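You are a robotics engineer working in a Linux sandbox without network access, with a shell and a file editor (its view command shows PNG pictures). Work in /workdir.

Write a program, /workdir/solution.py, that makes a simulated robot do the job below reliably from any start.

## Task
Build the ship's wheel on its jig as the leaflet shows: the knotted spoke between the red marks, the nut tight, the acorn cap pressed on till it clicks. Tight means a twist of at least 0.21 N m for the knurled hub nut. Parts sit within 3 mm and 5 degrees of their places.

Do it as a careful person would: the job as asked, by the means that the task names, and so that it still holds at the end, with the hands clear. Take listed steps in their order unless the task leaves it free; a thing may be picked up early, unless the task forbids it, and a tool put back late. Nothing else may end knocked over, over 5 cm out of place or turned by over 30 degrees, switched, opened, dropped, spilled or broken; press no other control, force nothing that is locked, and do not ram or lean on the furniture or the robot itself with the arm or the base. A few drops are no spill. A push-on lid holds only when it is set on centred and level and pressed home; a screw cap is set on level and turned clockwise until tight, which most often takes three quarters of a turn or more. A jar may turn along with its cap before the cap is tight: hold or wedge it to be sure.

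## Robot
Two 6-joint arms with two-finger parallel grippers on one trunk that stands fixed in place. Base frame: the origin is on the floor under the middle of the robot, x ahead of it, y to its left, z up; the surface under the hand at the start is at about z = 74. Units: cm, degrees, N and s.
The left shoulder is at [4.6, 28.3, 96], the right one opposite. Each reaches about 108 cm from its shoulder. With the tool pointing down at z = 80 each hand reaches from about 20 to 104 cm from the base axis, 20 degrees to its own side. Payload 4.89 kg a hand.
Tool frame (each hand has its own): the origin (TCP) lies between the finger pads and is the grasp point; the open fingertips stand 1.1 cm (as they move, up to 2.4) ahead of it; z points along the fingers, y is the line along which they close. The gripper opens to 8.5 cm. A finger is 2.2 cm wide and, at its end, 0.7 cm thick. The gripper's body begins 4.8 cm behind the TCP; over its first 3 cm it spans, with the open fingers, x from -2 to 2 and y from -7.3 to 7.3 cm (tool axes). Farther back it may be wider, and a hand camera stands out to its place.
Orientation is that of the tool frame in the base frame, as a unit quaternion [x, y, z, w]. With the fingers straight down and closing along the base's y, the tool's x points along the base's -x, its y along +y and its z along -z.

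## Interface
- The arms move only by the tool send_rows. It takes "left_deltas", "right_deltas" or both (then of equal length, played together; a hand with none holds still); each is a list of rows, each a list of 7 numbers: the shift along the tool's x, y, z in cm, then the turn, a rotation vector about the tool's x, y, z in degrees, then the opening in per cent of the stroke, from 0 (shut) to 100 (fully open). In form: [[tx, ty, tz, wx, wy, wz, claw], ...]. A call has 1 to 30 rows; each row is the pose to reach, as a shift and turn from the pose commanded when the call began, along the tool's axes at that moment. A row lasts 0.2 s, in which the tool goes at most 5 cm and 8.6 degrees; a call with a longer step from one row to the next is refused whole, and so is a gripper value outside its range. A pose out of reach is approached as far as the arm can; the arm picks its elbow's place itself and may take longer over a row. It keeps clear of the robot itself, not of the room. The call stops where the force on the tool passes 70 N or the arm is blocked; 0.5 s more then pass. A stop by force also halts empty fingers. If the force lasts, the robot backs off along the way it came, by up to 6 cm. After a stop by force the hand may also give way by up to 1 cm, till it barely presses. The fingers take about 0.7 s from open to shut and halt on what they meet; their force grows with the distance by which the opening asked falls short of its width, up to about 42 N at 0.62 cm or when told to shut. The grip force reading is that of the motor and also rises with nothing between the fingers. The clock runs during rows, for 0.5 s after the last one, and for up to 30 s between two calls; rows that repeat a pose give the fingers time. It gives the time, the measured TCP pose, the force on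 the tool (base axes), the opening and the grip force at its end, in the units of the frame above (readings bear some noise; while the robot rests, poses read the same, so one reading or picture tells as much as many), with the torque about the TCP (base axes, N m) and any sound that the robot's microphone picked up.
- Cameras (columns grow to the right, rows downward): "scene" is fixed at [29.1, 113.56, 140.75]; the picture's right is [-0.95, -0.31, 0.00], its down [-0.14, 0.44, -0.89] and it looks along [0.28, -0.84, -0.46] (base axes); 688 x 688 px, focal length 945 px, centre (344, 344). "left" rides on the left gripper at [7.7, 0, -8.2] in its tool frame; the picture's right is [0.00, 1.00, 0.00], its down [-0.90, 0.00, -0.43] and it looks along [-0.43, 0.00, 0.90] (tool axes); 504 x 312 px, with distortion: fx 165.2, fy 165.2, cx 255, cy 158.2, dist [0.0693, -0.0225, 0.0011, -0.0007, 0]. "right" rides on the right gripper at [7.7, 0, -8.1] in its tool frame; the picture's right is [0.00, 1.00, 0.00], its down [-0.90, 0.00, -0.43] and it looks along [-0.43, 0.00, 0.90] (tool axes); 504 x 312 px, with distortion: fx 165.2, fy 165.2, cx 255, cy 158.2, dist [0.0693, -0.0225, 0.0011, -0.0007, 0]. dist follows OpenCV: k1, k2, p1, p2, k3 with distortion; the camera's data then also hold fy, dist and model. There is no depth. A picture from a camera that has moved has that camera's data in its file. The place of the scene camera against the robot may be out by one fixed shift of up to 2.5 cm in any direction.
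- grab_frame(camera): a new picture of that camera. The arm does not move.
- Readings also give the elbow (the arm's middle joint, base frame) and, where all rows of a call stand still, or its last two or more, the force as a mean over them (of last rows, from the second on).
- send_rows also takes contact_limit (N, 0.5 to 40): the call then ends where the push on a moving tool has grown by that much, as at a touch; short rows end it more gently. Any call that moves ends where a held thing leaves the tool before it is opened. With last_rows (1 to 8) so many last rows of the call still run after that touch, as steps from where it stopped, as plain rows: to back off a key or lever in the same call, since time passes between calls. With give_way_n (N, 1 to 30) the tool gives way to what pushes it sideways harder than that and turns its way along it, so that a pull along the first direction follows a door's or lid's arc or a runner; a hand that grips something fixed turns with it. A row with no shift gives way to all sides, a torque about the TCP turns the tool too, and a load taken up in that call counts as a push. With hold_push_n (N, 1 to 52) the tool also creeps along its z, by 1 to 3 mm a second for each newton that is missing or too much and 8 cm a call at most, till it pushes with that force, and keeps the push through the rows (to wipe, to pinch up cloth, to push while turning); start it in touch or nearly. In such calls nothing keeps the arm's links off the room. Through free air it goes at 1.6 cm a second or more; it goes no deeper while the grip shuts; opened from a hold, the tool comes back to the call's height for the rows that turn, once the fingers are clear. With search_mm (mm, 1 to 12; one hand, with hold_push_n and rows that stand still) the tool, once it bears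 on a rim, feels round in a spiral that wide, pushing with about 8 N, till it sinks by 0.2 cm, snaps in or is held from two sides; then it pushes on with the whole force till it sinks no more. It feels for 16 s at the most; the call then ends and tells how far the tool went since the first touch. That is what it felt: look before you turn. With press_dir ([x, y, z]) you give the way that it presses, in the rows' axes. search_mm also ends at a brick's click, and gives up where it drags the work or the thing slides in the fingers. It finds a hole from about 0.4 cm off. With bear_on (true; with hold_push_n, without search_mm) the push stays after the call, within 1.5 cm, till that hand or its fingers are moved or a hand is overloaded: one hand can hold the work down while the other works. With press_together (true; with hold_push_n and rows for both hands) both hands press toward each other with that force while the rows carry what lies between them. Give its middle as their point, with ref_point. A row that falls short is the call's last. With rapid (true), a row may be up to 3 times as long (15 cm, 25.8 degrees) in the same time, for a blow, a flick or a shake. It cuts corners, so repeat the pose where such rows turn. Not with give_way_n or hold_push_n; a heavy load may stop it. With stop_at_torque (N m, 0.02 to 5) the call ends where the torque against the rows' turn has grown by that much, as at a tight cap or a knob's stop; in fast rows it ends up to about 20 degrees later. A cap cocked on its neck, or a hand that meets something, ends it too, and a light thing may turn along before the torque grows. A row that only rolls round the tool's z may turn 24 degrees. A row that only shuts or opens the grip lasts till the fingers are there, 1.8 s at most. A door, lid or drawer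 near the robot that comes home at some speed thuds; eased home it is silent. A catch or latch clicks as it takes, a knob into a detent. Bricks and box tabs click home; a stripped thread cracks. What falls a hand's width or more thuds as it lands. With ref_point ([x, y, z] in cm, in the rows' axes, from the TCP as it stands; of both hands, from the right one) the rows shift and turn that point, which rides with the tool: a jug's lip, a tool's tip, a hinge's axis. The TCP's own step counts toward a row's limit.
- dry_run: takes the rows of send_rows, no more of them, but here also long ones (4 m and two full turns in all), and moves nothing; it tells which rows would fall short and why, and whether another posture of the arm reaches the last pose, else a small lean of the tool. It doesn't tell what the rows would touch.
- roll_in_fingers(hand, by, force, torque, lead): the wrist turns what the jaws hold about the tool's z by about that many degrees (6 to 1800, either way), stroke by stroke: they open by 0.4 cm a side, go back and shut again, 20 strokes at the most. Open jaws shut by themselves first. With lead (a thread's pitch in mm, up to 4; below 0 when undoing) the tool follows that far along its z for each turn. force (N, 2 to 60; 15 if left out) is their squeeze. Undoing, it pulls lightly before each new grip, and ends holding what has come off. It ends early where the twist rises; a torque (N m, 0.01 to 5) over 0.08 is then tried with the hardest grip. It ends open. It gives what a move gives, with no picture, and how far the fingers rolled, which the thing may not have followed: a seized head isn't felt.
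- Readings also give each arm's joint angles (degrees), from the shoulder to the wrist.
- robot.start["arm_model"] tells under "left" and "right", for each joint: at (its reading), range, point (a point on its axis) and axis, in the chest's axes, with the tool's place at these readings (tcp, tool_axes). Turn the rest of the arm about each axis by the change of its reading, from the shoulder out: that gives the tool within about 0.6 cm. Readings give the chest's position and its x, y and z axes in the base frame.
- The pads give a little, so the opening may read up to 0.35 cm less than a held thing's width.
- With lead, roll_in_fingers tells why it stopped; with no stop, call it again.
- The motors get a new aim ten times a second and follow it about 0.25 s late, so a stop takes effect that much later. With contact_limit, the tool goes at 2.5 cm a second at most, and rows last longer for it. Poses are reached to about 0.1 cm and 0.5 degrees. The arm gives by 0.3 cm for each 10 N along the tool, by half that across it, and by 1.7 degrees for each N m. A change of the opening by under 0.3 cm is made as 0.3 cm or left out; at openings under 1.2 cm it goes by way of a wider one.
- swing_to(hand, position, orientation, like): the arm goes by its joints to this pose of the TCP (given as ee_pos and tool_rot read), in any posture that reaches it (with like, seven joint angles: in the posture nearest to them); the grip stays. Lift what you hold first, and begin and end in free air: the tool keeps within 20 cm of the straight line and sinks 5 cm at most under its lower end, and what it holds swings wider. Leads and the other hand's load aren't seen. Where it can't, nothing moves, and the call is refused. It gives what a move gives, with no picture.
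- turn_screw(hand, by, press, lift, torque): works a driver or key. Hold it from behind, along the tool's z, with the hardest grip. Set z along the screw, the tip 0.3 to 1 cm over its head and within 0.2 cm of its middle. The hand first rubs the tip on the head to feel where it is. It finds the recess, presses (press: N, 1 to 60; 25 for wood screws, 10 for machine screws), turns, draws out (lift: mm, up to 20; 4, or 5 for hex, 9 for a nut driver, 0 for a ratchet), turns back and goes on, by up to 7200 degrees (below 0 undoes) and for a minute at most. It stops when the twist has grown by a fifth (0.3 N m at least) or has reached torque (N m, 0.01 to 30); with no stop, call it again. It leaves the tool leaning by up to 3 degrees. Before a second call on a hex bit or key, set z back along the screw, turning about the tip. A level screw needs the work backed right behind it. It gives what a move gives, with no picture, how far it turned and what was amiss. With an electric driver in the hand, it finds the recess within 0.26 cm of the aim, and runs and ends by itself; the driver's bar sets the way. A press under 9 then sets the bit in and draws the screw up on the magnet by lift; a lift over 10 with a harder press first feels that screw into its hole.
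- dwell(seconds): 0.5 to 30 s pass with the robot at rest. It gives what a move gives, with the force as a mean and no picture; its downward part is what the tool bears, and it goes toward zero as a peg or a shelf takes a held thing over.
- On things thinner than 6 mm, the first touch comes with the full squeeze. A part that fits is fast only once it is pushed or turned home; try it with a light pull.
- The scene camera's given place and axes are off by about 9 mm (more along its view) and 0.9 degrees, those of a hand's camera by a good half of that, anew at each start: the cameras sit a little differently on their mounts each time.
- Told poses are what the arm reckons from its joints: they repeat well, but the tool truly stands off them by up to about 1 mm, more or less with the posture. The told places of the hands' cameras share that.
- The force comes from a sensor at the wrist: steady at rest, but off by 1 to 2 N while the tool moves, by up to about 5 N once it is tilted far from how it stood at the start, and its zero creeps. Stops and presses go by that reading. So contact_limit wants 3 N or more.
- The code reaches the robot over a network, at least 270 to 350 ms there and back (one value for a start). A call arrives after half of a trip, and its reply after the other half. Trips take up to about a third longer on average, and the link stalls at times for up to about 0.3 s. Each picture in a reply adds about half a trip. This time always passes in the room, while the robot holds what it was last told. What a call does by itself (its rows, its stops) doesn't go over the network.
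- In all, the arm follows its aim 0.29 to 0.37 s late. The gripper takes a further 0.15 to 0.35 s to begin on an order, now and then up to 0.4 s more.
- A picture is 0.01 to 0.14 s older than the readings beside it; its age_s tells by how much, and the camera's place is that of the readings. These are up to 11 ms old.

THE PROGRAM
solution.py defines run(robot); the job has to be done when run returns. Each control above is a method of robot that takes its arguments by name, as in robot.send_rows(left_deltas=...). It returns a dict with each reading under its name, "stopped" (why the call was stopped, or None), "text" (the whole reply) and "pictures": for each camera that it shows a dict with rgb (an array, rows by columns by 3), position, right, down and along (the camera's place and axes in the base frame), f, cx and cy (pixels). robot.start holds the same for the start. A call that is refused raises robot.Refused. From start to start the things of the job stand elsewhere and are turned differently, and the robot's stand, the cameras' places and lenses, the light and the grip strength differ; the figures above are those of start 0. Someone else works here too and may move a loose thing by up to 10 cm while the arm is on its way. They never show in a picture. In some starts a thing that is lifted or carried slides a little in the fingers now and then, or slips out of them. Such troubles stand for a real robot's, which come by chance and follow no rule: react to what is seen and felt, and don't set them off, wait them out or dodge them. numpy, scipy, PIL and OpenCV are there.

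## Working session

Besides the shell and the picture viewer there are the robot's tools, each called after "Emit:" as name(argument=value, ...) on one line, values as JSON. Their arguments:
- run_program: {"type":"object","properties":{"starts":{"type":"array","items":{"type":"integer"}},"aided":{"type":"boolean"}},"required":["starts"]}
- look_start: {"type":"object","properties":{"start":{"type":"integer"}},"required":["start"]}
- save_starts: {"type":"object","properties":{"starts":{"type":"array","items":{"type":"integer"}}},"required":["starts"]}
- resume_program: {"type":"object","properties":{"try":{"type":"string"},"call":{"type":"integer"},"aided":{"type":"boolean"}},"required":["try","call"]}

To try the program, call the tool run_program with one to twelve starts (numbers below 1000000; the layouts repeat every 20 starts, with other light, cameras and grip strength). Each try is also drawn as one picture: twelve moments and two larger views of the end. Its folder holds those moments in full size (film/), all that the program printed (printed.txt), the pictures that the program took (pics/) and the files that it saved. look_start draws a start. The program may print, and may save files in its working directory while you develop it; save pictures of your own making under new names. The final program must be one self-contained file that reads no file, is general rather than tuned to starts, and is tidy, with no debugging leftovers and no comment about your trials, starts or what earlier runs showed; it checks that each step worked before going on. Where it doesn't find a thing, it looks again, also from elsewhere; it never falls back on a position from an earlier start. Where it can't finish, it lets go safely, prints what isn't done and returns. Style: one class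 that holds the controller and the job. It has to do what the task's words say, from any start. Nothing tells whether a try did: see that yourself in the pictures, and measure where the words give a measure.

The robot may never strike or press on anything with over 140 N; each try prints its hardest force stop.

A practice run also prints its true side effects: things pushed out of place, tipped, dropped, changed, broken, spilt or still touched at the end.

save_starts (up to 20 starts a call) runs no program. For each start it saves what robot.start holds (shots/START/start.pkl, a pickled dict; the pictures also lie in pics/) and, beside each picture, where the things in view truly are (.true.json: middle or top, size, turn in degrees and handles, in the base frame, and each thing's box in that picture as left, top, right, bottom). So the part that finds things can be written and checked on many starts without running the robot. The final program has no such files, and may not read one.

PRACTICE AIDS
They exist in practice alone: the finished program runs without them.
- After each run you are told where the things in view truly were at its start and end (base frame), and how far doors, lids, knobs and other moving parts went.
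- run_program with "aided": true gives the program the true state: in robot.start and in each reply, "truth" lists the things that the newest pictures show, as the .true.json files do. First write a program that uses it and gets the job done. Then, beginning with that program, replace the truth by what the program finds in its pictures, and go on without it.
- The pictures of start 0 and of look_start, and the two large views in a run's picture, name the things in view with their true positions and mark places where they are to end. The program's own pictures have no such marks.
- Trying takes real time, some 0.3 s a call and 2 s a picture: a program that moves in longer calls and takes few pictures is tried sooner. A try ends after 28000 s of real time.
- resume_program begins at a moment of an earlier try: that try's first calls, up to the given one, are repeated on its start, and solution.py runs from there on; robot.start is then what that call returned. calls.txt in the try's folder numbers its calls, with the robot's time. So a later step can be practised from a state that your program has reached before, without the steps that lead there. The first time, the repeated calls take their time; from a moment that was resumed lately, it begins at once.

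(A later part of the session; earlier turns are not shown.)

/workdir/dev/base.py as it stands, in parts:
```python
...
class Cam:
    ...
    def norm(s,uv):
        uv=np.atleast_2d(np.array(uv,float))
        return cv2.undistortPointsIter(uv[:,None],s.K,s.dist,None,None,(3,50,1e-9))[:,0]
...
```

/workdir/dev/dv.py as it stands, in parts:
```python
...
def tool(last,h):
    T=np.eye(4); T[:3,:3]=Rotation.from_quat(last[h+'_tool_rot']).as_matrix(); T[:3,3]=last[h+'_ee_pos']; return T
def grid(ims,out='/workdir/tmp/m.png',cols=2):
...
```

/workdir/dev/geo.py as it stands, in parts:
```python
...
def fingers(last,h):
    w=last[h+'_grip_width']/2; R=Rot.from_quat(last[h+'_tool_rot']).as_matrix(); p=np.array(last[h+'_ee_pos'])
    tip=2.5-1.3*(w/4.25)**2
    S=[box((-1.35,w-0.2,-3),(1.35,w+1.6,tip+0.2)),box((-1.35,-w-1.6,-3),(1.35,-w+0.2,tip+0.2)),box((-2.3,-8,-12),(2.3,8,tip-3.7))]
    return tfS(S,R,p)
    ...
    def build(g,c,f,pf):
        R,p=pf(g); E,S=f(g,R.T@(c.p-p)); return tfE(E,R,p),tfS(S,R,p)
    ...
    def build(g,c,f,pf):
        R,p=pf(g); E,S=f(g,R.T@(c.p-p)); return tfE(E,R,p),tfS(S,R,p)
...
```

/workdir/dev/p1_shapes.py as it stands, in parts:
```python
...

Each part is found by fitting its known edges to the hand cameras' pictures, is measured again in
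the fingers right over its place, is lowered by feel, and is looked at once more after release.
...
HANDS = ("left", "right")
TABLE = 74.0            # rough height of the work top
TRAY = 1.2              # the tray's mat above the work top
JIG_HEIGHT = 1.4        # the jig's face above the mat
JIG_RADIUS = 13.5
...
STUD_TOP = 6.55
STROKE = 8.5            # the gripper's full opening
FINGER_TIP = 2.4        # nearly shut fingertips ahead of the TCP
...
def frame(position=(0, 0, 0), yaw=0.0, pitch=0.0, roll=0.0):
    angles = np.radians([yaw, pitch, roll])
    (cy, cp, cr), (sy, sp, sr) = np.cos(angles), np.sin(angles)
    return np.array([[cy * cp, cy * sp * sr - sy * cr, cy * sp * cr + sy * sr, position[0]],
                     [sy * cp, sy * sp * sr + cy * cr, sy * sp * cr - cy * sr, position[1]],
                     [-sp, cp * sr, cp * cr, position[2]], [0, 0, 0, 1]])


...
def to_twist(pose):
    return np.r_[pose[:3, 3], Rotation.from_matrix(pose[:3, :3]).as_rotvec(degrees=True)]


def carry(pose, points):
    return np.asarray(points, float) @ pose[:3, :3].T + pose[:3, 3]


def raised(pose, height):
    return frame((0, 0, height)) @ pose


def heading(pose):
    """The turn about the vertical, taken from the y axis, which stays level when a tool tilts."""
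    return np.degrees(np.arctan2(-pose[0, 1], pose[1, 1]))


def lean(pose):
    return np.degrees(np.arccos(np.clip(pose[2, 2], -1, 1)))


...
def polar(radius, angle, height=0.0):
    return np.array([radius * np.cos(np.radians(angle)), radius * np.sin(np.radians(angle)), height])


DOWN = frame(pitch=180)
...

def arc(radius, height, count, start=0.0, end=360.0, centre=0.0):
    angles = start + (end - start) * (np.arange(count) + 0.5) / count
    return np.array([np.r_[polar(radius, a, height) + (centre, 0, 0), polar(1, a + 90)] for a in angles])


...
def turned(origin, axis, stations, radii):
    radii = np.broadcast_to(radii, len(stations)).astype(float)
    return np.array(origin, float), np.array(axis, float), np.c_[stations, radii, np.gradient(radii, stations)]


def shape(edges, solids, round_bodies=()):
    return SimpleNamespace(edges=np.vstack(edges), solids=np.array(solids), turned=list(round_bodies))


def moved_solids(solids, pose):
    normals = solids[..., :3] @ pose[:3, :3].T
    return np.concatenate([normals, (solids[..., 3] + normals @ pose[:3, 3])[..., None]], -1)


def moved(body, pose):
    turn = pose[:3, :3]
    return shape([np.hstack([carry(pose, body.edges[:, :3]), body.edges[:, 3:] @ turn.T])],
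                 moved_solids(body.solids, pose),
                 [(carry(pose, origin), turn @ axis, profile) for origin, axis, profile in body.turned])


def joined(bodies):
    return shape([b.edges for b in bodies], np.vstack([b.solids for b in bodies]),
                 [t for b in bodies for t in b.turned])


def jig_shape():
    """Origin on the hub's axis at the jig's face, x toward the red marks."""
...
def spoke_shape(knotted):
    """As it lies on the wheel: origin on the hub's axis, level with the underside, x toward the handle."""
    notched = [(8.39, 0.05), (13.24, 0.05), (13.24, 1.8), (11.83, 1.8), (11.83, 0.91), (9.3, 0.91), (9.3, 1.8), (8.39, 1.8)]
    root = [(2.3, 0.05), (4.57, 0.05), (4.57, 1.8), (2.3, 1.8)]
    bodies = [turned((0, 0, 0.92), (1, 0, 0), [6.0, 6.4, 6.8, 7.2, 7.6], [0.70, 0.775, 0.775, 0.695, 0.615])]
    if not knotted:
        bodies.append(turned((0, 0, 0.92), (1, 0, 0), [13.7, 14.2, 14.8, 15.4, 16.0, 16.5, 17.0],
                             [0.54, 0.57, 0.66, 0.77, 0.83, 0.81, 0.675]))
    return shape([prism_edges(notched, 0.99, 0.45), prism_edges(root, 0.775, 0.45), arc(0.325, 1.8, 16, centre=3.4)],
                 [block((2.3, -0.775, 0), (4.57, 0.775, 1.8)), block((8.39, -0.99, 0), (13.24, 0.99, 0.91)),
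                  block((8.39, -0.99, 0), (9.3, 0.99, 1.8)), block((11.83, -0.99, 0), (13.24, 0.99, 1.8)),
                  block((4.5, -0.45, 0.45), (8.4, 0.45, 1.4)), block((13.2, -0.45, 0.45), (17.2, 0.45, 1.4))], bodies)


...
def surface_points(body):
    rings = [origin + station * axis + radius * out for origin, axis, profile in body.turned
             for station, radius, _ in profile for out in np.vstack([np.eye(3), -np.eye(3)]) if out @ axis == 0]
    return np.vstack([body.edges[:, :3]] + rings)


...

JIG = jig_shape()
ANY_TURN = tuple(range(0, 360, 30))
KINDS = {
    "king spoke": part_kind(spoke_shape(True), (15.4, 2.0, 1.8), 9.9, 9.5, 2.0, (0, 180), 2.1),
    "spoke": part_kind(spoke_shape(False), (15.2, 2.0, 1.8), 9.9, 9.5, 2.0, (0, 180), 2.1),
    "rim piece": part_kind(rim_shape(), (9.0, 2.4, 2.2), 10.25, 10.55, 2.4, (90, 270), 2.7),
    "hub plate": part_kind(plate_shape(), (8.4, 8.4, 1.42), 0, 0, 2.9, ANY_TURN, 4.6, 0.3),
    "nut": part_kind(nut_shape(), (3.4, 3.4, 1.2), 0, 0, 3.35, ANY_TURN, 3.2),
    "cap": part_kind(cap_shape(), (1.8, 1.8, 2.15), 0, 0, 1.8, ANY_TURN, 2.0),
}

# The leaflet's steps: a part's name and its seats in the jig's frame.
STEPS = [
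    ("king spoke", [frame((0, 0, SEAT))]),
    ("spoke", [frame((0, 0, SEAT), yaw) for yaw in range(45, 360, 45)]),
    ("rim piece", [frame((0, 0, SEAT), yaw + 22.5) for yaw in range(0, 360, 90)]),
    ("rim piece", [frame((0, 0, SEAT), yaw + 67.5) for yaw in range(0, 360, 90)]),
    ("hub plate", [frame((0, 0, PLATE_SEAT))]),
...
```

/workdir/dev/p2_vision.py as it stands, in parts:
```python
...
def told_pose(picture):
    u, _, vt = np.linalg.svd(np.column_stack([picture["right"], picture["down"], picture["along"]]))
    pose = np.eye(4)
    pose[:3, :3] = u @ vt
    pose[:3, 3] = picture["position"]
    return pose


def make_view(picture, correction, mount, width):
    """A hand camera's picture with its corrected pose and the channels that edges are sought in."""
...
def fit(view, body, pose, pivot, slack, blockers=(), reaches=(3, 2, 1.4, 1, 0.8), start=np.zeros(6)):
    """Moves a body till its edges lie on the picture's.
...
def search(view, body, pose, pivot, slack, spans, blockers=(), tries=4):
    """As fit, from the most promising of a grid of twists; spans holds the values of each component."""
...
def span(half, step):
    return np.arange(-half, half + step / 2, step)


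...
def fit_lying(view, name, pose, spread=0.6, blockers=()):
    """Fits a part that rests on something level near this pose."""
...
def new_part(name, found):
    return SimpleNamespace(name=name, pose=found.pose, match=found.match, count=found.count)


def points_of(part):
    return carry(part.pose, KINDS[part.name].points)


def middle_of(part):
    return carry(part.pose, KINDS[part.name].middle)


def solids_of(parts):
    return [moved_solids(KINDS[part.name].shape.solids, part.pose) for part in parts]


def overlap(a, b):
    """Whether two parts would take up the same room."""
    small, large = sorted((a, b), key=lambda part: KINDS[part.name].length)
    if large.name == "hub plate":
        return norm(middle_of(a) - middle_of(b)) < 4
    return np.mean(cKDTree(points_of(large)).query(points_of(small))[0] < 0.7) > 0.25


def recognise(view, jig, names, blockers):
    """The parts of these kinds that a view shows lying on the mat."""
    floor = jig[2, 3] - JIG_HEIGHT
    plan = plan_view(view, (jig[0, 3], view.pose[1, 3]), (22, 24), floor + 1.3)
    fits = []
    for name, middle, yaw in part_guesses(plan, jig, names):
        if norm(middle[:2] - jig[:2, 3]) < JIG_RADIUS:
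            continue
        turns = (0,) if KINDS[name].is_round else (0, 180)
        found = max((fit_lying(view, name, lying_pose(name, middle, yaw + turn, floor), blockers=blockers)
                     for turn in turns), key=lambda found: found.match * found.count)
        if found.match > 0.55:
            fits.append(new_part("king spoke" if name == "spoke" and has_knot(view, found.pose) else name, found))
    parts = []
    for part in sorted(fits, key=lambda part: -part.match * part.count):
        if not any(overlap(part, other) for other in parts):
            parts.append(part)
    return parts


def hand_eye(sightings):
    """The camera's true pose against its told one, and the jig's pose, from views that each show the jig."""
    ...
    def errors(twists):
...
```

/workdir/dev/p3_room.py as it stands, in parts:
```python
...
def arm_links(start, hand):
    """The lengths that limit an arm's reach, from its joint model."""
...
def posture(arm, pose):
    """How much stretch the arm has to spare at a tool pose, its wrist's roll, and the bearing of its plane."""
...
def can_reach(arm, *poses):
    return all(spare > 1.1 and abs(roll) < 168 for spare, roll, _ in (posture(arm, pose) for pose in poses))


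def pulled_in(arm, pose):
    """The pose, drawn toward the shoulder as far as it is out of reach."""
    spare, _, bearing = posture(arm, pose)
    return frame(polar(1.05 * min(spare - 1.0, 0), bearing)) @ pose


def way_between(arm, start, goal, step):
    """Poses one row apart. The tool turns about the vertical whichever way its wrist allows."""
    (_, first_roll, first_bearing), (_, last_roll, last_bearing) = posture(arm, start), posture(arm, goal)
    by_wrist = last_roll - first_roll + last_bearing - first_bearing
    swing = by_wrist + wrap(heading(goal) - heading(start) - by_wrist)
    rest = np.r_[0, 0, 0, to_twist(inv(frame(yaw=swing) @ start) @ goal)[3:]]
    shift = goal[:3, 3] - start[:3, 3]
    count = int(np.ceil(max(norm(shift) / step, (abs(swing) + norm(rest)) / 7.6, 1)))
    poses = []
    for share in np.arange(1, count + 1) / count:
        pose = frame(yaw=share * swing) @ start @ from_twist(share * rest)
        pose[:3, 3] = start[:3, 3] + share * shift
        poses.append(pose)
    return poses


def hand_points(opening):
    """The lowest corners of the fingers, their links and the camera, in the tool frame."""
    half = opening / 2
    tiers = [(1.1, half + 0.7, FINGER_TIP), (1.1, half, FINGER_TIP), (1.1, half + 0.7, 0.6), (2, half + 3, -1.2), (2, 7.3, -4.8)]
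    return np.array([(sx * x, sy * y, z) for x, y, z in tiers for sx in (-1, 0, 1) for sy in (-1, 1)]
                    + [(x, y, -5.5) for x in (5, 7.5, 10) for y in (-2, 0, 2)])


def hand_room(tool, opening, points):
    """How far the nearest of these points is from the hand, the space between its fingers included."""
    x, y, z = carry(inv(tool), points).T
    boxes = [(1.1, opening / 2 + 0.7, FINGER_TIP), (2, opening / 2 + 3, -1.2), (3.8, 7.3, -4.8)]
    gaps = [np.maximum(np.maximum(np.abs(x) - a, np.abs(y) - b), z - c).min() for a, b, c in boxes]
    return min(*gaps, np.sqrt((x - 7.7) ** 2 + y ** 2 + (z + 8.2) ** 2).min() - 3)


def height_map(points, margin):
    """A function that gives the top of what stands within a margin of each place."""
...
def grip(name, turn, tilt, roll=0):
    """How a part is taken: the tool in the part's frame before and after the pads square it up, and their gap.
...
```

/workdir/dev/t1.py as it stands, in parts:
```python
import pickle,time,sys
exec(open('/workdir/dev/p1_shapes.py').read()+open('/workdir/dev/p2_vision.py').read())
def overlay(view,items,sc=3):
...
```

```bash
cd /workdir/dev; python3 - <<'EOF'
s=open('p3_room.py').read()
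s=s.replace("by_wrist = last_roll - first_roll + last_bearing - first_bearing","by_wrist = first_roll - last_roll + last_bearing - first_bearing")
open('p3_room.py','w').write(s)
s=open('p1_shapes.py').read()
s=s.replace('''    if not knotted:
        bodies.append(turned(''','''    if not knotted:
        bodies.append(turned(''')
s=s.replace('''# The leaflet's steps''','''KINDS["king spoke"].points = KINDS["spoke"].points

# The leaflet's steps''')
s=s.replace('''ANY_TURN, 2.0),
}

KINDS''','''ANY_TURN, 2.0),
}
KINDS''')
open('p1_shapes.py','w').write(s)
s=open('p2_vision.py').read()
s=s.replace("(22, 24), floor + 1.3)","(22, 28), floor + 1.3)")
s=s.replace('''        if found.match > 0.55:
            fits''','''        if 0.4 < found.match < 0.75:
            found = fit_lying(view, name, found.pose, 0.9, blockers)
        if found.match > 0.55:
            fits''')
open('p2_vision.py','w').write(s)
EOF
cat > p4_job.py <<'EOF'


# ---------------------------------------------------------------- the controller and the job

TILTS = (0, 8, -8, 15, -15, 22, -22, 30, -30, 38, -38)
ROLLS = (0, 5, -5, 10, -10, 15, -15)
NO_WAY = 99.0           # the cost of what can't be done


class WheelBuilder:
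    def __init__(self, robot):
        self.robot = robot
        self.reading = robot.start
        self.arms = {hand: arm_links(robot.start, hand) for hand in HANDS}
        self.mount = {hand: inv(self.tool(hand)) @ told_pose(robot.start["pictures"][hand]) for hand in HANDS}
        self.correction = {hand: np.eye(4) for hand in HANDS}
        self.opening = {hand: STROKE for hand in HANDS}
        self.parked = set()
        self.jig = None
        self.loose = []         # parts that lie about
        self.built = []         # parts on their seats
        self.vacated = []       # places on the mat from which parts were taken
        self.held = None        # the part in the fingers; its pose is in the tool frame
        self.open_seats = [(step, name, seat) for step, (name, seats) in enumerate(STEPS) for seat in seats]

    # ------------------------------------------------------------ moving

    def tool(self, hand):
        pose = frame(self.reading[hand + "_ee_pos"])
        pose[:3, :3] = Rotation.from_quat(self.reading[hand + "_tool_rot"]).as_matrix()
        return pose

    def width(self, hand):
        return self.reading[hand + "_grip_width"]

    def send(self, hand, poses, **options):
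        """Plays these tool poses as rows and returns why they were stopped, if they were."""
        claw = float(np.clip(100 * self.opening[hand] / STROKE, 0, 100))
        for first in range(0, len(poses), 21):
            here = inv(self.tool(hand))
            rows = [[*map(float, to_twist(here @ pose)), claw] for pose in poses[first:first + 21]]
            self.reading = self.robot.send_rows(**{hand + "_deltas": rows}, **options)
            if self.reading["stopped"]:
                break
        return self.reading["stopped"]

    def move(self, hand, *goals, step=3.5, **options):
        poses = [self.tool(hand)]
        for goal in goals:
            poses += way_between(self.arms[hand], poses[-1], goal, step)
        return self.send(hand, poses[1:], **options)

    def settle(self, hand, goal, within=0.04):
        for _ in range(3):
            error = to_twist(inv(self.tool(hand)) @ goal)
            if norm(error[:3]) < within and norm(error[3:]) < 5 * within:
                break
            self.move(hand, goal)

    def set_fingers(self, hand, opening):
        self.opening[hand] = opening
        self.send(hand, [self.tool(hand)])

    def obstacles(self, but=None):
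        jig = carry(self.jig, JIG_POINTS)
        return np.vstack([jig] + [points_of(part) for part in self.built + self.loose if part is not but])

    def travel(self, hand, goal):
        """Takes a hand and what it holds to a goal, over whatever stands in the way."""
        self.park(HANDS[hand == "left"])
        self.parked.discard(hand)
        arm, start = self.arms[hand], self.tool(hand)
        way = [pulled_in(arm, pose) for pose in way_between(arm, start, goal, 2.0 if self.held else 4.0)]
        if self.jig is not None:
            load = hand_points(max(self.width(hand), self.opening[hand]))
            load = np.vstack([load, points_of(self.held)]) if self.held else load
            top = height_map(self.obstacles(), 1.2)
            swept = [(pose, carry(pose, load)) for pose in way_between(arm, start, goal, 0.8)]
            heights = [pose[2, 3] + lack for pose, points in swept for lack in [(top(points) + 0.9 - points[:, 2]).max()]
                       if lack > 0.4]
            if heights:
                way = [pulled_in(arm, raised(pose, max(max(heights) - pose[2, 3], 0))) for pose in [start] + way]
                if way[0][2, 3] > start[2, 3] + 0.1 and self.move(hand, way[0]):
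                    return False
                way = way[1:] + ([way[-1], way[-1], goal] if way[-1][2, 3] > goal[2, 3] + 0.1 else [])
        return not self.move(hand, *way, step=4.2)

    def park(self, hand):
        if hand not in self.parked:
            self.parked.add(hand)
            side = self.arms[hand].base + (46, 0, 8)
            here = self.tool(hand)
            self.move(hand, pulled_in(self.arms[hand], raised(here, max(TABLE + 20 - here[2, 3], 0))), frame(side) @ DOWN)

    # ------------------------------------------------------------ looking

    def look(self, hand):
        picture = self.robot.grab_frame(camera=hand)["pictures"][hand]
        return make_view(picture, self.correction[hand], self.mount[hand], self.width(hand))

    def viewpoint(self, hand, spot, yaw, tilt, distance):
        """The tool pose that has a spot in the clear upper part of its picture."""
        tool = frame(yaw=yaw, pitch=-tilt) @ DOWN
        sight = carry(tool @ frame(), self.mount[hand][:3, :3] @ (0, -0.15, 0.99))
        return frame(spot - distance * sight - carry(tool, self.mount[hand][:3, 3])) @ tool

    def find_jig(self):
        near = np.array([75, 0, TABLE + TRAY + JIG_HEIGHT])
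        for hand, spot in product(HANDS, ((0, 0, 0), (-10, 0, 0), (0, 15, 0), (0, -15, 0), (10, 0, 0))):
            self.travel(hand, pulled_in(self.arms[hand], self.viewpoint(hand, near + spot, 0, 12, 36)))
            self.jig = find_jig(self.look(hand), near, 36)
            if self.jig is not None:
                return hand
        raise RuntimeError("the jig isn't to be seen")

    def calibrate(self, hand):
        """Finds how the camera really sits on the hand, from views of the jig that differ in turn and tilt."""
        arm, centre = self.arms[hand], self.jig[:3, 3]
        bearing = posture(arm, frame(centre) @ DOWN)[2]
        views = [(yaw, self.viewpoint(hand, centre, bearing + yaw, tilt, 23))
                 for yaw, tilt in product(range(-120, 121, 30), (-30, -15, 0, 15, 30))]
        views = [(yaw, pose) for yaw, pose in views if can_reach(arm, pose) and pose[2, 3] > centre[2] + STUD_TOP + 3]
        chosen = [min(views, key=lambda view: abs(view[0]))]
        while len(chosen) < 6:
            chosen.append(max(views, key=lambda view: min(
                norm(view[1][:3, :3] - other[:3, :3]) + 2 * norm(view[1][:3, 2] - other[:3, 2]) for _, other in chosen)))
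        sightings = []
        for _, pose in sorted(chosen, key=lambda view: view[0]):
            self.travel(hand, pose)
            view = self.look(hand)
            spans = (span(1.5, 0.3), span(1.5, 0.3), span(1.2, 0.6), [0], [0], [0])
            found = search(view, JIG, self.jig, self.jig, (1, 1, 1, 1, 1, 1), spans)
            if found.match > 0.45:
                sightings.append((view, found.pose))
        if len(sightings) < 4:
            raise RuntimeError(f"the {hand} camera doesn't show the jig clearly")
        self.correction[hand], self.jig, _ = hand_eye(sightings)

    def assembly(self):
        """The jig with all that is seated on it, in the jig's frame."""
        return joined([JIG] + [moved(KINDS[part.name].shape, inv(self.jig) @ part.pose) for part in self.built])

    def sight_jig(self, view, blockers=()):
        """The jig as this very view has it, which is free of the arm's and the camera's errors."""
        return fit(view, self.assembly(), self.jig, self.jig, (0.2, 0.2, 0.1, 0.15, 0.15, 0.3), blockers)

    def missing(self):
        wanted = [name for _, name, _ in self.open_seats]
        return {name for name in wanted if wanted.count(name) > sum(part.name == name for part in self.loose)}

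    def survey(self):
        """Looks over the mat, from one place after another, till the parts still needed are found."""
        spots = [(-3, 25), (-3, -25), (8, 27), (8, -27), (-11, 18), (-11, -18), (-11, 33), (-11, -33), (11, 16), (11, -16)]
        for x, y in spots:
            if not self.missing():
                break
            spot = carry(self.jig, (x, y, 0))
            options = [(hand, self.viewpoint(hand, spot, 0, tilt, 25)) for tilt in (-10, 0, 10, 20, 30)
                       for hand in sorted(HANDS, key=lambda hand: norm(self.arms[hand].base - spot))[:1]]
            hand, pose = next((option for option in options if can_reach(self.arms[option[0]], option[1])), options[-1])
            self.opening[hand] = STROKE
            self.travel(hand, pulled_in(self.arms[hand], pose))
            self.take_stock(self.look(hand))

    def take_stock(self, view):
        blockers = [moved_solids(self.assembly().solids, self.jig)]
        for part in recognise(view, self.jig, {name for _, name, _ in self.open_seats}, blockers):
            rivals = [other for other in self.loose if overlap(part, other)]
            if all(part.match * part.count > other.match * other.count for other in rivals):
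                self.loose = [other for other in self.loose if other not in rivals] + [part]

    # ------------------------------------------------------------ planning

    def pick_ups(self, part):
        """The ways to take a part where it lies, each with its cost."""
        kind, ways = KINDS[part.name], []
        others = self.obstacles(but=part)
        others = others[norm(others - middle_of(part), axis=1) < 16]
        for hand, turn, tilt in product(HANDS, kind.grip_turns, TILTS):
            for roll in ROLLS:
                hold = grip(part.name, turn, tilt, roll)
                tool = part.pose @ hold.before
                if can_reach(self.arms[hand], tool, raised(tool, 3)):
                    room = hand_room(tool, hold.opening, others) if len(others) else 1.0
                    if room > -0.3:
                        cost = abs(tilt) / 10 + abs(roll) / 3 + 12 * max(0.5 - room, 0)
                        cost += norm(self.arms[hand].base - tool[:3, 3]) / 50 + abs(posture(self.arms[hand], tool)[1]) / 300
                        ways.append(SimpleNamespace(hand=hand, hold=hold, cost=cost))
                    break
        return ways

    def put_downs(self, name, target, hover, upright=False):
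        """The ways to hold a part on a target pose, each with its cost."""
        kind, ways = KINDS[name], []
        others = self.obstacles()
        others = others[norm(others - carry(target, kind.middle), axis=1) < 16]
        for hand, turn, tilt in product(HANDS, kind.grip_turns, TILTS[:1] if upright else TILTS):
            hold = grip(name, turn, tilt)
            tool = target @ hold.after
            if can_reach(self.arms[hand], tool, raised(tool, hover)):
                beside = others[norm(others[:, :2] - target[:2, 3], axis=1) > 1] if kind.is_round else others
                if not len(beside) or hand_room(tool, hold.opening, beside) > 0:
                    cost = abs(posture(self.arms[hand], tool)[1]) / 300 + 1.5 * (turn == 180 and not kind.is_round)
                    ways.append(SimpleNamespace(hand=hand, hold=hold, cost=cost))
        return ways

    @staticmethod
    def best_pair(name, pick_ups, put_downs):
        pairs = [SimpleNamespace(cost=up.cost + down.cost, hand=up.hand, hold=up.hold, spin=up.hold.turn - down.hold.turn)
                 for up, down in product(pick_ups, put_downs) if up.hand == down.hand and up.hold.tilt == down.hold.tilt
                 and (KINDS[name].is_round or up.hold.turn == down.hold.turn)]
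        return min(pairs, key=lambda pair: pair.cost, default=SimpleNamespace(cost=NO_WAY))

    def plan(self):
        """The next move: a part, how to hold it, and its seat or a place on the mat from which that can be reached."""
        step, name, _ = self.open_seats[0]
        parts = [part for part in self.loose if part.name == name]
        seats = [entry for entry in self.open_seats if entry[1] == name]
        if not parts:
            return None
        ups = [self.pick_ups(part) for part in parts]
        downs = [self.put_downs(name, self.jig @ seat, KINDS[name].hover, name in ("nut", "cap")) for _, _, seat in seats]
        moves = [[self.best_pair(name, up, down) for down in downs] for up in ups]
        costs = np.array([[min(move.cost, 20) - 30 * (entry[0] == step) for move, entry in zip(row, seats)] for row in moves])
        matched = [(i, j) for i, j in zip(*linear_sum_assignment(costs)) if seats[j][0] == step]
        i, j = min(matched, key=lambda pair: costs[pair])
        move = moves[i][j]
        if move.cost < NO_WAY:
            move.part, move.entry, move.target = parts[i], seats[j], self.jig @ seats[j][2] @ frame(yaw=-move.spin)
            return move
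        return None

    # ------------------------------------------------------------ handling parts

    def pick(self, hand, part, hold):
        """Takes a part and lifts it free. False if it wasn't where it was last seen, or isn't in the fingers."""
        kind = KINDS[part.name]
        self.opening[hand] = hold.opening
        self.travel(hand, part.pose @ hold.before @ frame((0, 0, -3.5)))
        self.loose.remove(part)
        blockers = [moved_solids(self.assembly().solids, self.jig)] + solids_of(self.loose)
        found = fit_lying(self.look(hand), part.name, part.pose, blockers=blockers)
        if found.match < 0.5:
            return False
        goal = found.pose @ hold.before
        self.move(hand, goal @ frame((0, 0, -kind.height - 0.3)))
        self.move(hand, goal, step=0.4, contact_limit=8)
        if self.tool(hand)[2, 3] > goal[2, 3] + 0.7:
            self.move(hand, goal @ frame((0, 0, -3.5)))
            return False
        self.set_fingers(hand, 0)
        if abs(self.width(hand) - kind.grip_width + 0.15) > 0.4:
            self.set_fingers(hand, hold.opening)
            self.move(hand, goal @ frame((0, 0, -3.5)))
            return False
        self.held = SimpleNamespace(name=part.name, pose=inv(self.tool(hand)) @ goal @ inv(hold.after))
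        self.vacated.append(middle_of(part))
        aside = self.way_out(new_part(part.name, found))
        here = self.tool(hand)
        way = [raised(here, 0.9), frame(aside) @ raised(here, 0.9)] if aside.any() else []
        return not self.move(hand, *way, pulled_in(self.arms[hand], frame(aside) @ raised(here, 3)), step=0.7)

    def way_out(self, part):
        """The least level shift that takes a part out from under the handles of the wheel."""
        over = [points_of(other) for other in self.built]
        beside = [points_of(other) for other in self.loose]
        own = points_of(part)[:, :2]
        if not over or norm(middle_of(part)[:2] - self.jig[:2, 3]) < JIG_RADIUS:
            return np.zeros(3)
        over, beside = (cKDTree(np.vstack(points)[:, :2]) for points in (over, over + beside))
        shifts = [np.zeros(3)] + [polar(r, a) for r in (0.7, 1.4, 2.1, 2.8) for a in range(0, 360, 30)]
        outward = middle_of(part) - self.jig[:3, 3]
        shifts = [shift for shift in shifts if shift @ outward >= 0]
        return max(shifts, key=lambda shift: min(over.query(own + shift[:2])[0].min(), 0.8)
                   + min(beside.query(own + shift[:2])[0].min(), 0.5) - 0.05 * norm(shift))

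    def sight_held(self, view):
        """Measures how the part sits in the fingers, in which it may have slid or swung."""
        kind = KINDS[self.held.name]
        pivot = view.tool @ frame((0, 0, FINGER_TIP - 0.8))
        spans = (span(0.9, 0.15), [0], span(0.6, 0.2), [0], span(12, 3), [0])
        found = search(view, kind.shape, view.tool @ self.held.pose, pivot, (0.3, 0.1, 0.15, 0.7, 3, 0.7), spans)
        if found.match > 0.4:
            self.held.pose = inv(view.tool) @ found.pose
        return found

    def line_up(self, hand, target):
        """Brings the held part right over its target and returns the tool's pose for seating it."""
        kind = KINDS[self.held.name]
        in_jig = inv(self.jig) @ target
        goal = target @ inv(self.held.pose)
        if not self.travel(hand, raised(goal, kind.hover)):
            return None
        for _ in range(3):
            view = self.look(hand)
            if self.sight_held(view).match <= 0.4:
                return None
            jig = self.sight_jig(view, [moved_solids(kind.shape.solids, view.tool @ self.held.pose)])
            goal = jig.pose @ in_jig @ inv(self.held.pose)
            error = to_twist(inv(view.tool) @ raised(goal, kind.hover))
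            self.settle(hand, raised(goal, kind.hover))
            if norm(error[:3]) < 0.3 and norm(error[3:]) < 1.5:
                break
        return goal

    def lower(self, hand, goal):
        """Lowers the held part till it bears on something and returns how far above the goal that is."""
        self.move(hand, raised(goal, -0.4), step=0.14, contact_limit=5)
        return self.tool(hand)[2, 3] - goal[2, 3]

    def release(self, hand):
        self.set_fingers(hand, self.width(hand) + 1.2)
        self.held = None
        self.move(hand, self.tool(hand) @ frame((0, 0, -3.5)), step=1.0)

    def seat(self, hand, target):
        """Lowers the held part into its seat, lets go, and checks that it sits there."""
        name = self.held.name
        for _ in range(3):
            goal = self.line_up(hand, target)
            if goal is None:
                return False
            if self.lower(hand, goal) < 0.3:
                break
            self.move(hand, raised(goal, KINDS[name].hover), step=1.0)
        else:
            raise RuntimeError(f"the {name} doesn't go into its seat")
        self.release(hand)
        return self.sits(self.look(hand), name, target)

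    def sits(self, view, name, target):
        kind = KINDS[name]
        jig = self.sight_jig(view, [moved_solids(kind.shape.solids, target)]).pose
        expected = jig @ inv(self.jig) @ target
        found = fit(view, kind.shape, expected, expected @ frame(kind.middle), (0.3, 0.3, 0.3, 2, 2, 2),
                    [moved_solids(self.assembly().solids, jig)])
        error = norm(carry(found.pose, kind.points) - carry(expected, kind.points), axis=1).max()
        found.pose = self.jig @ inv(jig) @ found.pose
        self.built.append(new_part(name, found))
        return found.match > 0.4 and error < 0.3

    # ------------------------------------------------------------ the job

    def prepare(self):
        first = self.find_jig()
        for hand in sorted(HANDS, key=lambda hand: hand != first):
            self.calibrate(hand)
        self.survey()

    def next_part(self):
        move = self.plan()
        if move is None:
            raise RuntimeError("no plan")
        if not self.pick(move.hand, move.part, move.hold):
            self.survey()
            return
        if not self.seat(move.hand, move.target):
            raise RuntimeError("not seated")
        self.open_seats = [entry for entry in self.open_seats if entry is not move.entry]


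def run(robot):
    WheelBuilder(robot).build()
EOF
python3 - <<'EOF'
s=open('/workdir/dev/p1_shapes.py').read()
s=s.replace("JIG = jig_shape()\n","JIG = jig_shape()\nJIG_POINTS = np.vstack([surface_points(JIG), arc(0.4, STUD_TOP, 6)[:, :3]])\n")
s=s.replace('''def arc(radius''','''def arc(radius''')
open('/workdir/dev/p1_shapes.py','w').write(s)
s=open('/workdir/dev/p4_job.py').read()
s=s.replace("self.loose = [other for other in self.loose if other not in rivals] + [part]","self.loose = without(self.loose, *rivals) + [part]")
s=s.replace("self.loose.remove(part)","self.loose = without(self.loose, part)")
s=s.replace("self.open_seats = [entry for entry in self.open_seats if entry is not move.entry]","self.open_seats = without(self.open_seats, move.entry)")
open('/workdir/dev/p4_job.py','w').write(s)
s=open('/workdir/dev/p2_vision.py').read()
s=s.replace('''def points_of(part):''','''def without(things, *unwanted):
    return [thing for thing in things if not any(thing is other for other in unwanted)]


def points_of(part):''')
open('/workdir/dev/p2_vision.py','w').write(s)
EOF
cat > devwrap.py <<'EOF'


# ================= DEV ONLY =================
import pickle, os, sys, time, traceback
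np.set_printoptions(precision=2, suppress=True, linewidth=200)
class Rec:
    """Recording proxy."""
    def __init__(s, robot, n=0):
        s.r, s.start, s.Refused, s.n = robot, robot.start, robot.Refused, n
        s.f = open('calls.pkl', 'wb'); s.dump('start', {}, robot.start)
    def dump(s, name, kw, o):
        o = {k: v for k, v in o.items()}
        pickle.dump((name, kw, o), s.f); s.f.flush()
    def __getattr__(s, name):
        def call(**kw):
            o = getattr(s.r, name)(**kw); s.n += 1; s.dump(name, kw, o)
            if name != 'grab_frame' and name != 'dry_run':
                h = kw.get('hand') or ('left' if 'left_deltas' in kw else 'right')
                rows = kw.get(h + '_deltas', [])
                extra = [l for l in o['text'].split('\n') if not l.startswith(('left_', 'right_', 'chest', 'clock', 'left joints allow', 'right joints allow'))]
                print(f"  #{s.n} {name[:9]} {h[0]} n={len(rows)}", {k: v for k, v in kw.items() if 'deltas' not in k and k != 'hand'} or '', o[h + '_ee_pos'], 'F', o[h + '_ft_force'], 'M', o[h + '_moment'], 'w', o[h + '_grip_width'], o[h + '_finger_force'], 'q7', o[h + '_joint angles'][6], 't', o['clock'], o['stopped'] or '', extra or '')
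            else: print(f"  #{s.n} {name}")
            return o
        return call
def short(x):
    if isinstance(x, np.ndarray) and x.shape == (4, 4): return f"[{x[0,3]:.2f} {x[1,3]:.2f} {x[2,3]:.2f} y{heading(x):.1f} l{min(lean(x),180-lean(x)):.1f}]"
    if isinstance(x, SimpleNamespace):
        if hasattr(x, 'rgb'): return 'view'
        return '{' + ' '.join(f"{k}={short(v)}" for k, v in vars(x).items() if k not in ('before', 'after')) + '}'
    if isinstance(x, (float, np.floating)): return f"{x:.2f}"
    if isinstance(x, (list, tuple)): return '(' + ', '.join(short(v) for v in x) + ')' if len(x) < 22 else '(...)'
    if isinstance(x, np.ndarray) and x.size > 12: return 'array'
    return str(x)
def traced(f, name):
    def g(*a, **k):
        t = time.time(); r = f(*a, **k)
        print(f"{name}({', '.join(short(v) for v in a if isinstance(v, str))}) -> {short(r)}" + (f" {time.time()-t:.0f}s" if time.time() - t > 2 else ''))
        return r
    return g
for _n in TRACE:
    if hasattr(WheelBuilder, _n): setattr(WheelBuilder, _n, traced(getattr(WheelBuilder, _n), _n))
    elif _n in globals(): globals()[_n] = traced(globals()[_n], _n)
def save_state(b):
    pickle.dump({k: v for k, v in vars(b).items() if k != 'robot'}, open(f'state_{b.robot.n}.pkl', 'wb')); print('STATE', b.robot.n, 'open', len(b.open_seats))
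def make(robot, resume=None):
    if resume is None: return WheelBuilder(Rec(robot))
    b = WheelBuilder.__new__(WheelBuilder); vars(b).update(pickle.load(open(f'/workdir/runs/{resume[0]}/state_{resume[1]}.pkl', 'rb')))
    b.robot = Rec(robot, resume[1]); return b
EOF
cat > build.py <<'EOF'
import sys,glob
src=''.join(open(f).read() for f in sorted(glob.glob('/workdir/dev/p[0-9]_*.py')))
if len(sys.argv)>1:
    src+="\nTRACE='plan pick sight_held sight_jig line_up lower sits seat way_out hand_eye recognise find_jig'.split()+%r\n"%sys.argv[2:]+open('/workdir/dev/devwrap.py').read()+open(sys.argv[1]).read()
open('/workdir/solution.py','w').write(src); compile(src,'solution.py','exec')
EOF
cat > e1.py <<'EOF'
def run(robot):
    b = make(robot)
    b.prepare(); print({h: to_twist(c) for h, c in b.correction.items()}); print(short(b.loose)); save_state(b)
    for _ in range(3):
        b.next_part(); save_state(b)
EOF
python3 build.py e1.py
```

```text
(no output)
```

Emit:
run_program(starts=[0], aided=true)

```text
start 0: the program ran to its end; ended at 265 s after 119 calls; force stops 0; side effects: none; picture: runs/004_start0/film.png
truly, at the start (base frame, cm): knotted king spoke middle [58.0, -25.0, 76.1], turned -90.0 degrees; turned wheel spoke middle [55.8, 35.2, 76.1], turned 90.0 degrees; turned wheel spoke middle [60.7, 35.0, 76.1], turned 90.0 degrees; turned wheel spoke middle [65.6, 35.4, 76.1], turned 90.0 degrees; turned wheel spoke middle [70.5, 35.2, 76.1], turned 90.0 degrees; turned wheel spoke middle [75.4, 35.0, 76.1], turned 90.0 degrees; turned wheel spoke middle [80.3, 35.4, 76.1], turned 90.0 degrees; turned wheel spoke middle [85.2, 35.2, 76.1], turned 90.0 degrees; curved rim piece middle [83.7, -16.5, 76.3], turned 0.0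 degrees; curved rim piece middle [83.7, -28.5, 76.3], turned 0.0 degrees; curved rim piece middle [77.5, -16.5, 76.3], turned 0.0 degrees; curved rim piece middle [77.5, -28.5, 76.3], turned 0.0 degrees; curved rim piece middle [71.3, -16.5, 76.3], turned 0.0 degrees; curved rim piece middle [71.3, -28.5, 76.3], turned 0.0 degrees; curved rim piece middle [65.1, -16.5, 76.3], turned 0.0 degrees; curved rim piece middle [65.1, -28.5, 76.3], turned 0.0 degrees
truly, at the end (base frame, cm): knotted king spoke middle [80.5, 5.0, 78.3], turned 0.0 degrees; turned wheel spoke middle [77.5, -2.0, 78.3], turned -45.0 degrees; turned wheel spoke middle [77.5, 11.9, 78.3], turned 45.0 degrees; turned wheel spoke middle [65.6, 35.4, 76.1], turned 90.0 degrees; turned wheel spoke middle [70.5, 35.2, 76.1], turned 90.0 degrees; turned wheel spoke middle [75.4, 35.0, 76.1], turned 90.0 degrees; turned wheel spoke middle [80.3, 35.4, 76.1], turned 90.0 degrees; turned wheel spoke middle [85.2, 35.2, 76.1], turned 90.0 degrees; curved rim piece middle [83.7, -16.5, 76.3], turned 0.0 degrees; curved rim piece middle [83.7, -28.5, 76.3], turned 0.0 degrees; curved rim piece middle [77.5, -16.5, 76.3], turned 0.0 degrees; curved rim piece middle [77.5, -28.5, 76.3], turned 0.0 degrees; curved rim piece middle [71.3, -16.5, 76.3], turned 0.0 degrees; curved rim piece middle [71.3, -28.5, 76.3], turned 0.0 degrees; curved rim piece middle [65.1, -16.5, 76.3], turned 0.0 degrees; curved rim piece middle [65.1, -28.5, 76.3], turned 0.0 degrees
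 [0.4, -0.2, -0.7] M [0.06, 0.07, 0.01] w 2.02 41.9 q7 58.4 t 244.5  
  #107 send_rows l n=1  [77.15, 11.6, 82.05] F [0.2, -0.2, -0.7] M [0.05, 0.04, 0.02] w 2.02 42.5 q7 58.0 t 245.8  
line_up(left) -> [77.16 11.63 79.94 y44.8 l1.0] 14s
  #108 send_rows l n=18 {'contact_limit': 5} [77.18, 11.63, 81.08] F [0.5, 0.3, -0.4] M [0.04, 0.02, -0.01] w 2.02 41.5 q7 57.8 t 248.6 stopped in row 10 (left hand): the force on the tool changed by as much as was asked; the commanded pose now lies on the row's line, as far along as the tool got ["stopped in row 10 (left hand): the force on the tool changed by as much as was asked; the commanded pose now lies on the row's line, as far along as the tool got"]
lower(left) -> 1.14 7s
  #109 send_rows l n=1  [77.21, 11.56, 82.05] F [0.0, 0.2, -0.7] M [-0.03, 0.0, 0.0] w 2.02 42.3 q7 58.6 t 249.8  
  #110 send_rows l n=1  [77.19, 11.55, 82.72] F [0.2, -0.4, -0.9] M [0.05, 0.04, 0.0] w 2.02 41.7 q7 58.6 t 251.0  
  #111 send_rows l n=4  [77.09, 11.55, 82.18] F [0.1, 0.0, -0.1] M [0.0, 0.03, 0.02] w 2.02 41.9 q7 58.1 t 252.8  
  #112 grab_frame
sight_held() -> {pose=[70.44 4.80 79.48 y44.8 l0.5] match=0.92 count=60}
sight_jig() -> {pose=[70.55 4.97 76.47 y-0.1 l0.1] match=0.74 count=525}
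  #113 send_rows l n=1  [77.2, 11.65, 82.1] F [0.4, -0.1, -0.6] M [0.01, 0.06, 0.01] w 2.02 41.7 q7 58.1 t 254.6  
  #114 send_rows l n=1  [77.1, 11.59, 82.08] F [0.4, 0.1, -0.4] M [0.0, 0.06, 0.01] w 2.02 41.9 q7 58.5 t 255.8  
  #115 send_rows l n=1  [77.19, 11.64, 82.07] F [0.4, -0.2, 0.2] M [0.02, 0.06, 0.01] w 2.02 41.8 q7 58.1 t 257.0  
line_up(left) -> [77.15 11.64 79.97 y44.8 l1.1] 10s
  #116 send_rows l n=18 {'contact_limit': 5} [77.16, 11.66, 80.23] F [-0.2, -0.1, 0.3] M [0.09, 0.03, 0.05] w 2.02 41.6 q7 58.1 t 261.2 stopped in row 17 (left hand): the force on the tool changed by as much as was asked; the commanded pose now lies on the row's line, as far along as the tool got ["stopped in row 17 (left hand): the force on the tool changed by as much as was asked; the commanded pose now lies on the row's line, as far along as the tool got"]
lower(left) -> 0.26 11s
  #117 send_rows l n=1  [77.16, 11.67, 80.23] F [0.4, -0.2, 0.0] M [0.04, 0.04, 0.04] w 3.2 0.0 q7 58.1 t 262.8  
  #118 send_rows l n=4  [77.12, 11.69, 83.69] F [0.6, -0.1, -0.7] M [0.04, 0.11, 0.0] w 3.2 0.1 q7 58.1 t 264.6  
  #119 grab_frame
sight_jig() -> {pose=[70.55 4.97 76.45 y-0.1 l0.1] match=0.77 count=568}
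sits(spoke) -> True
seat(left) -> True 51s
STATE 119 open 16
```

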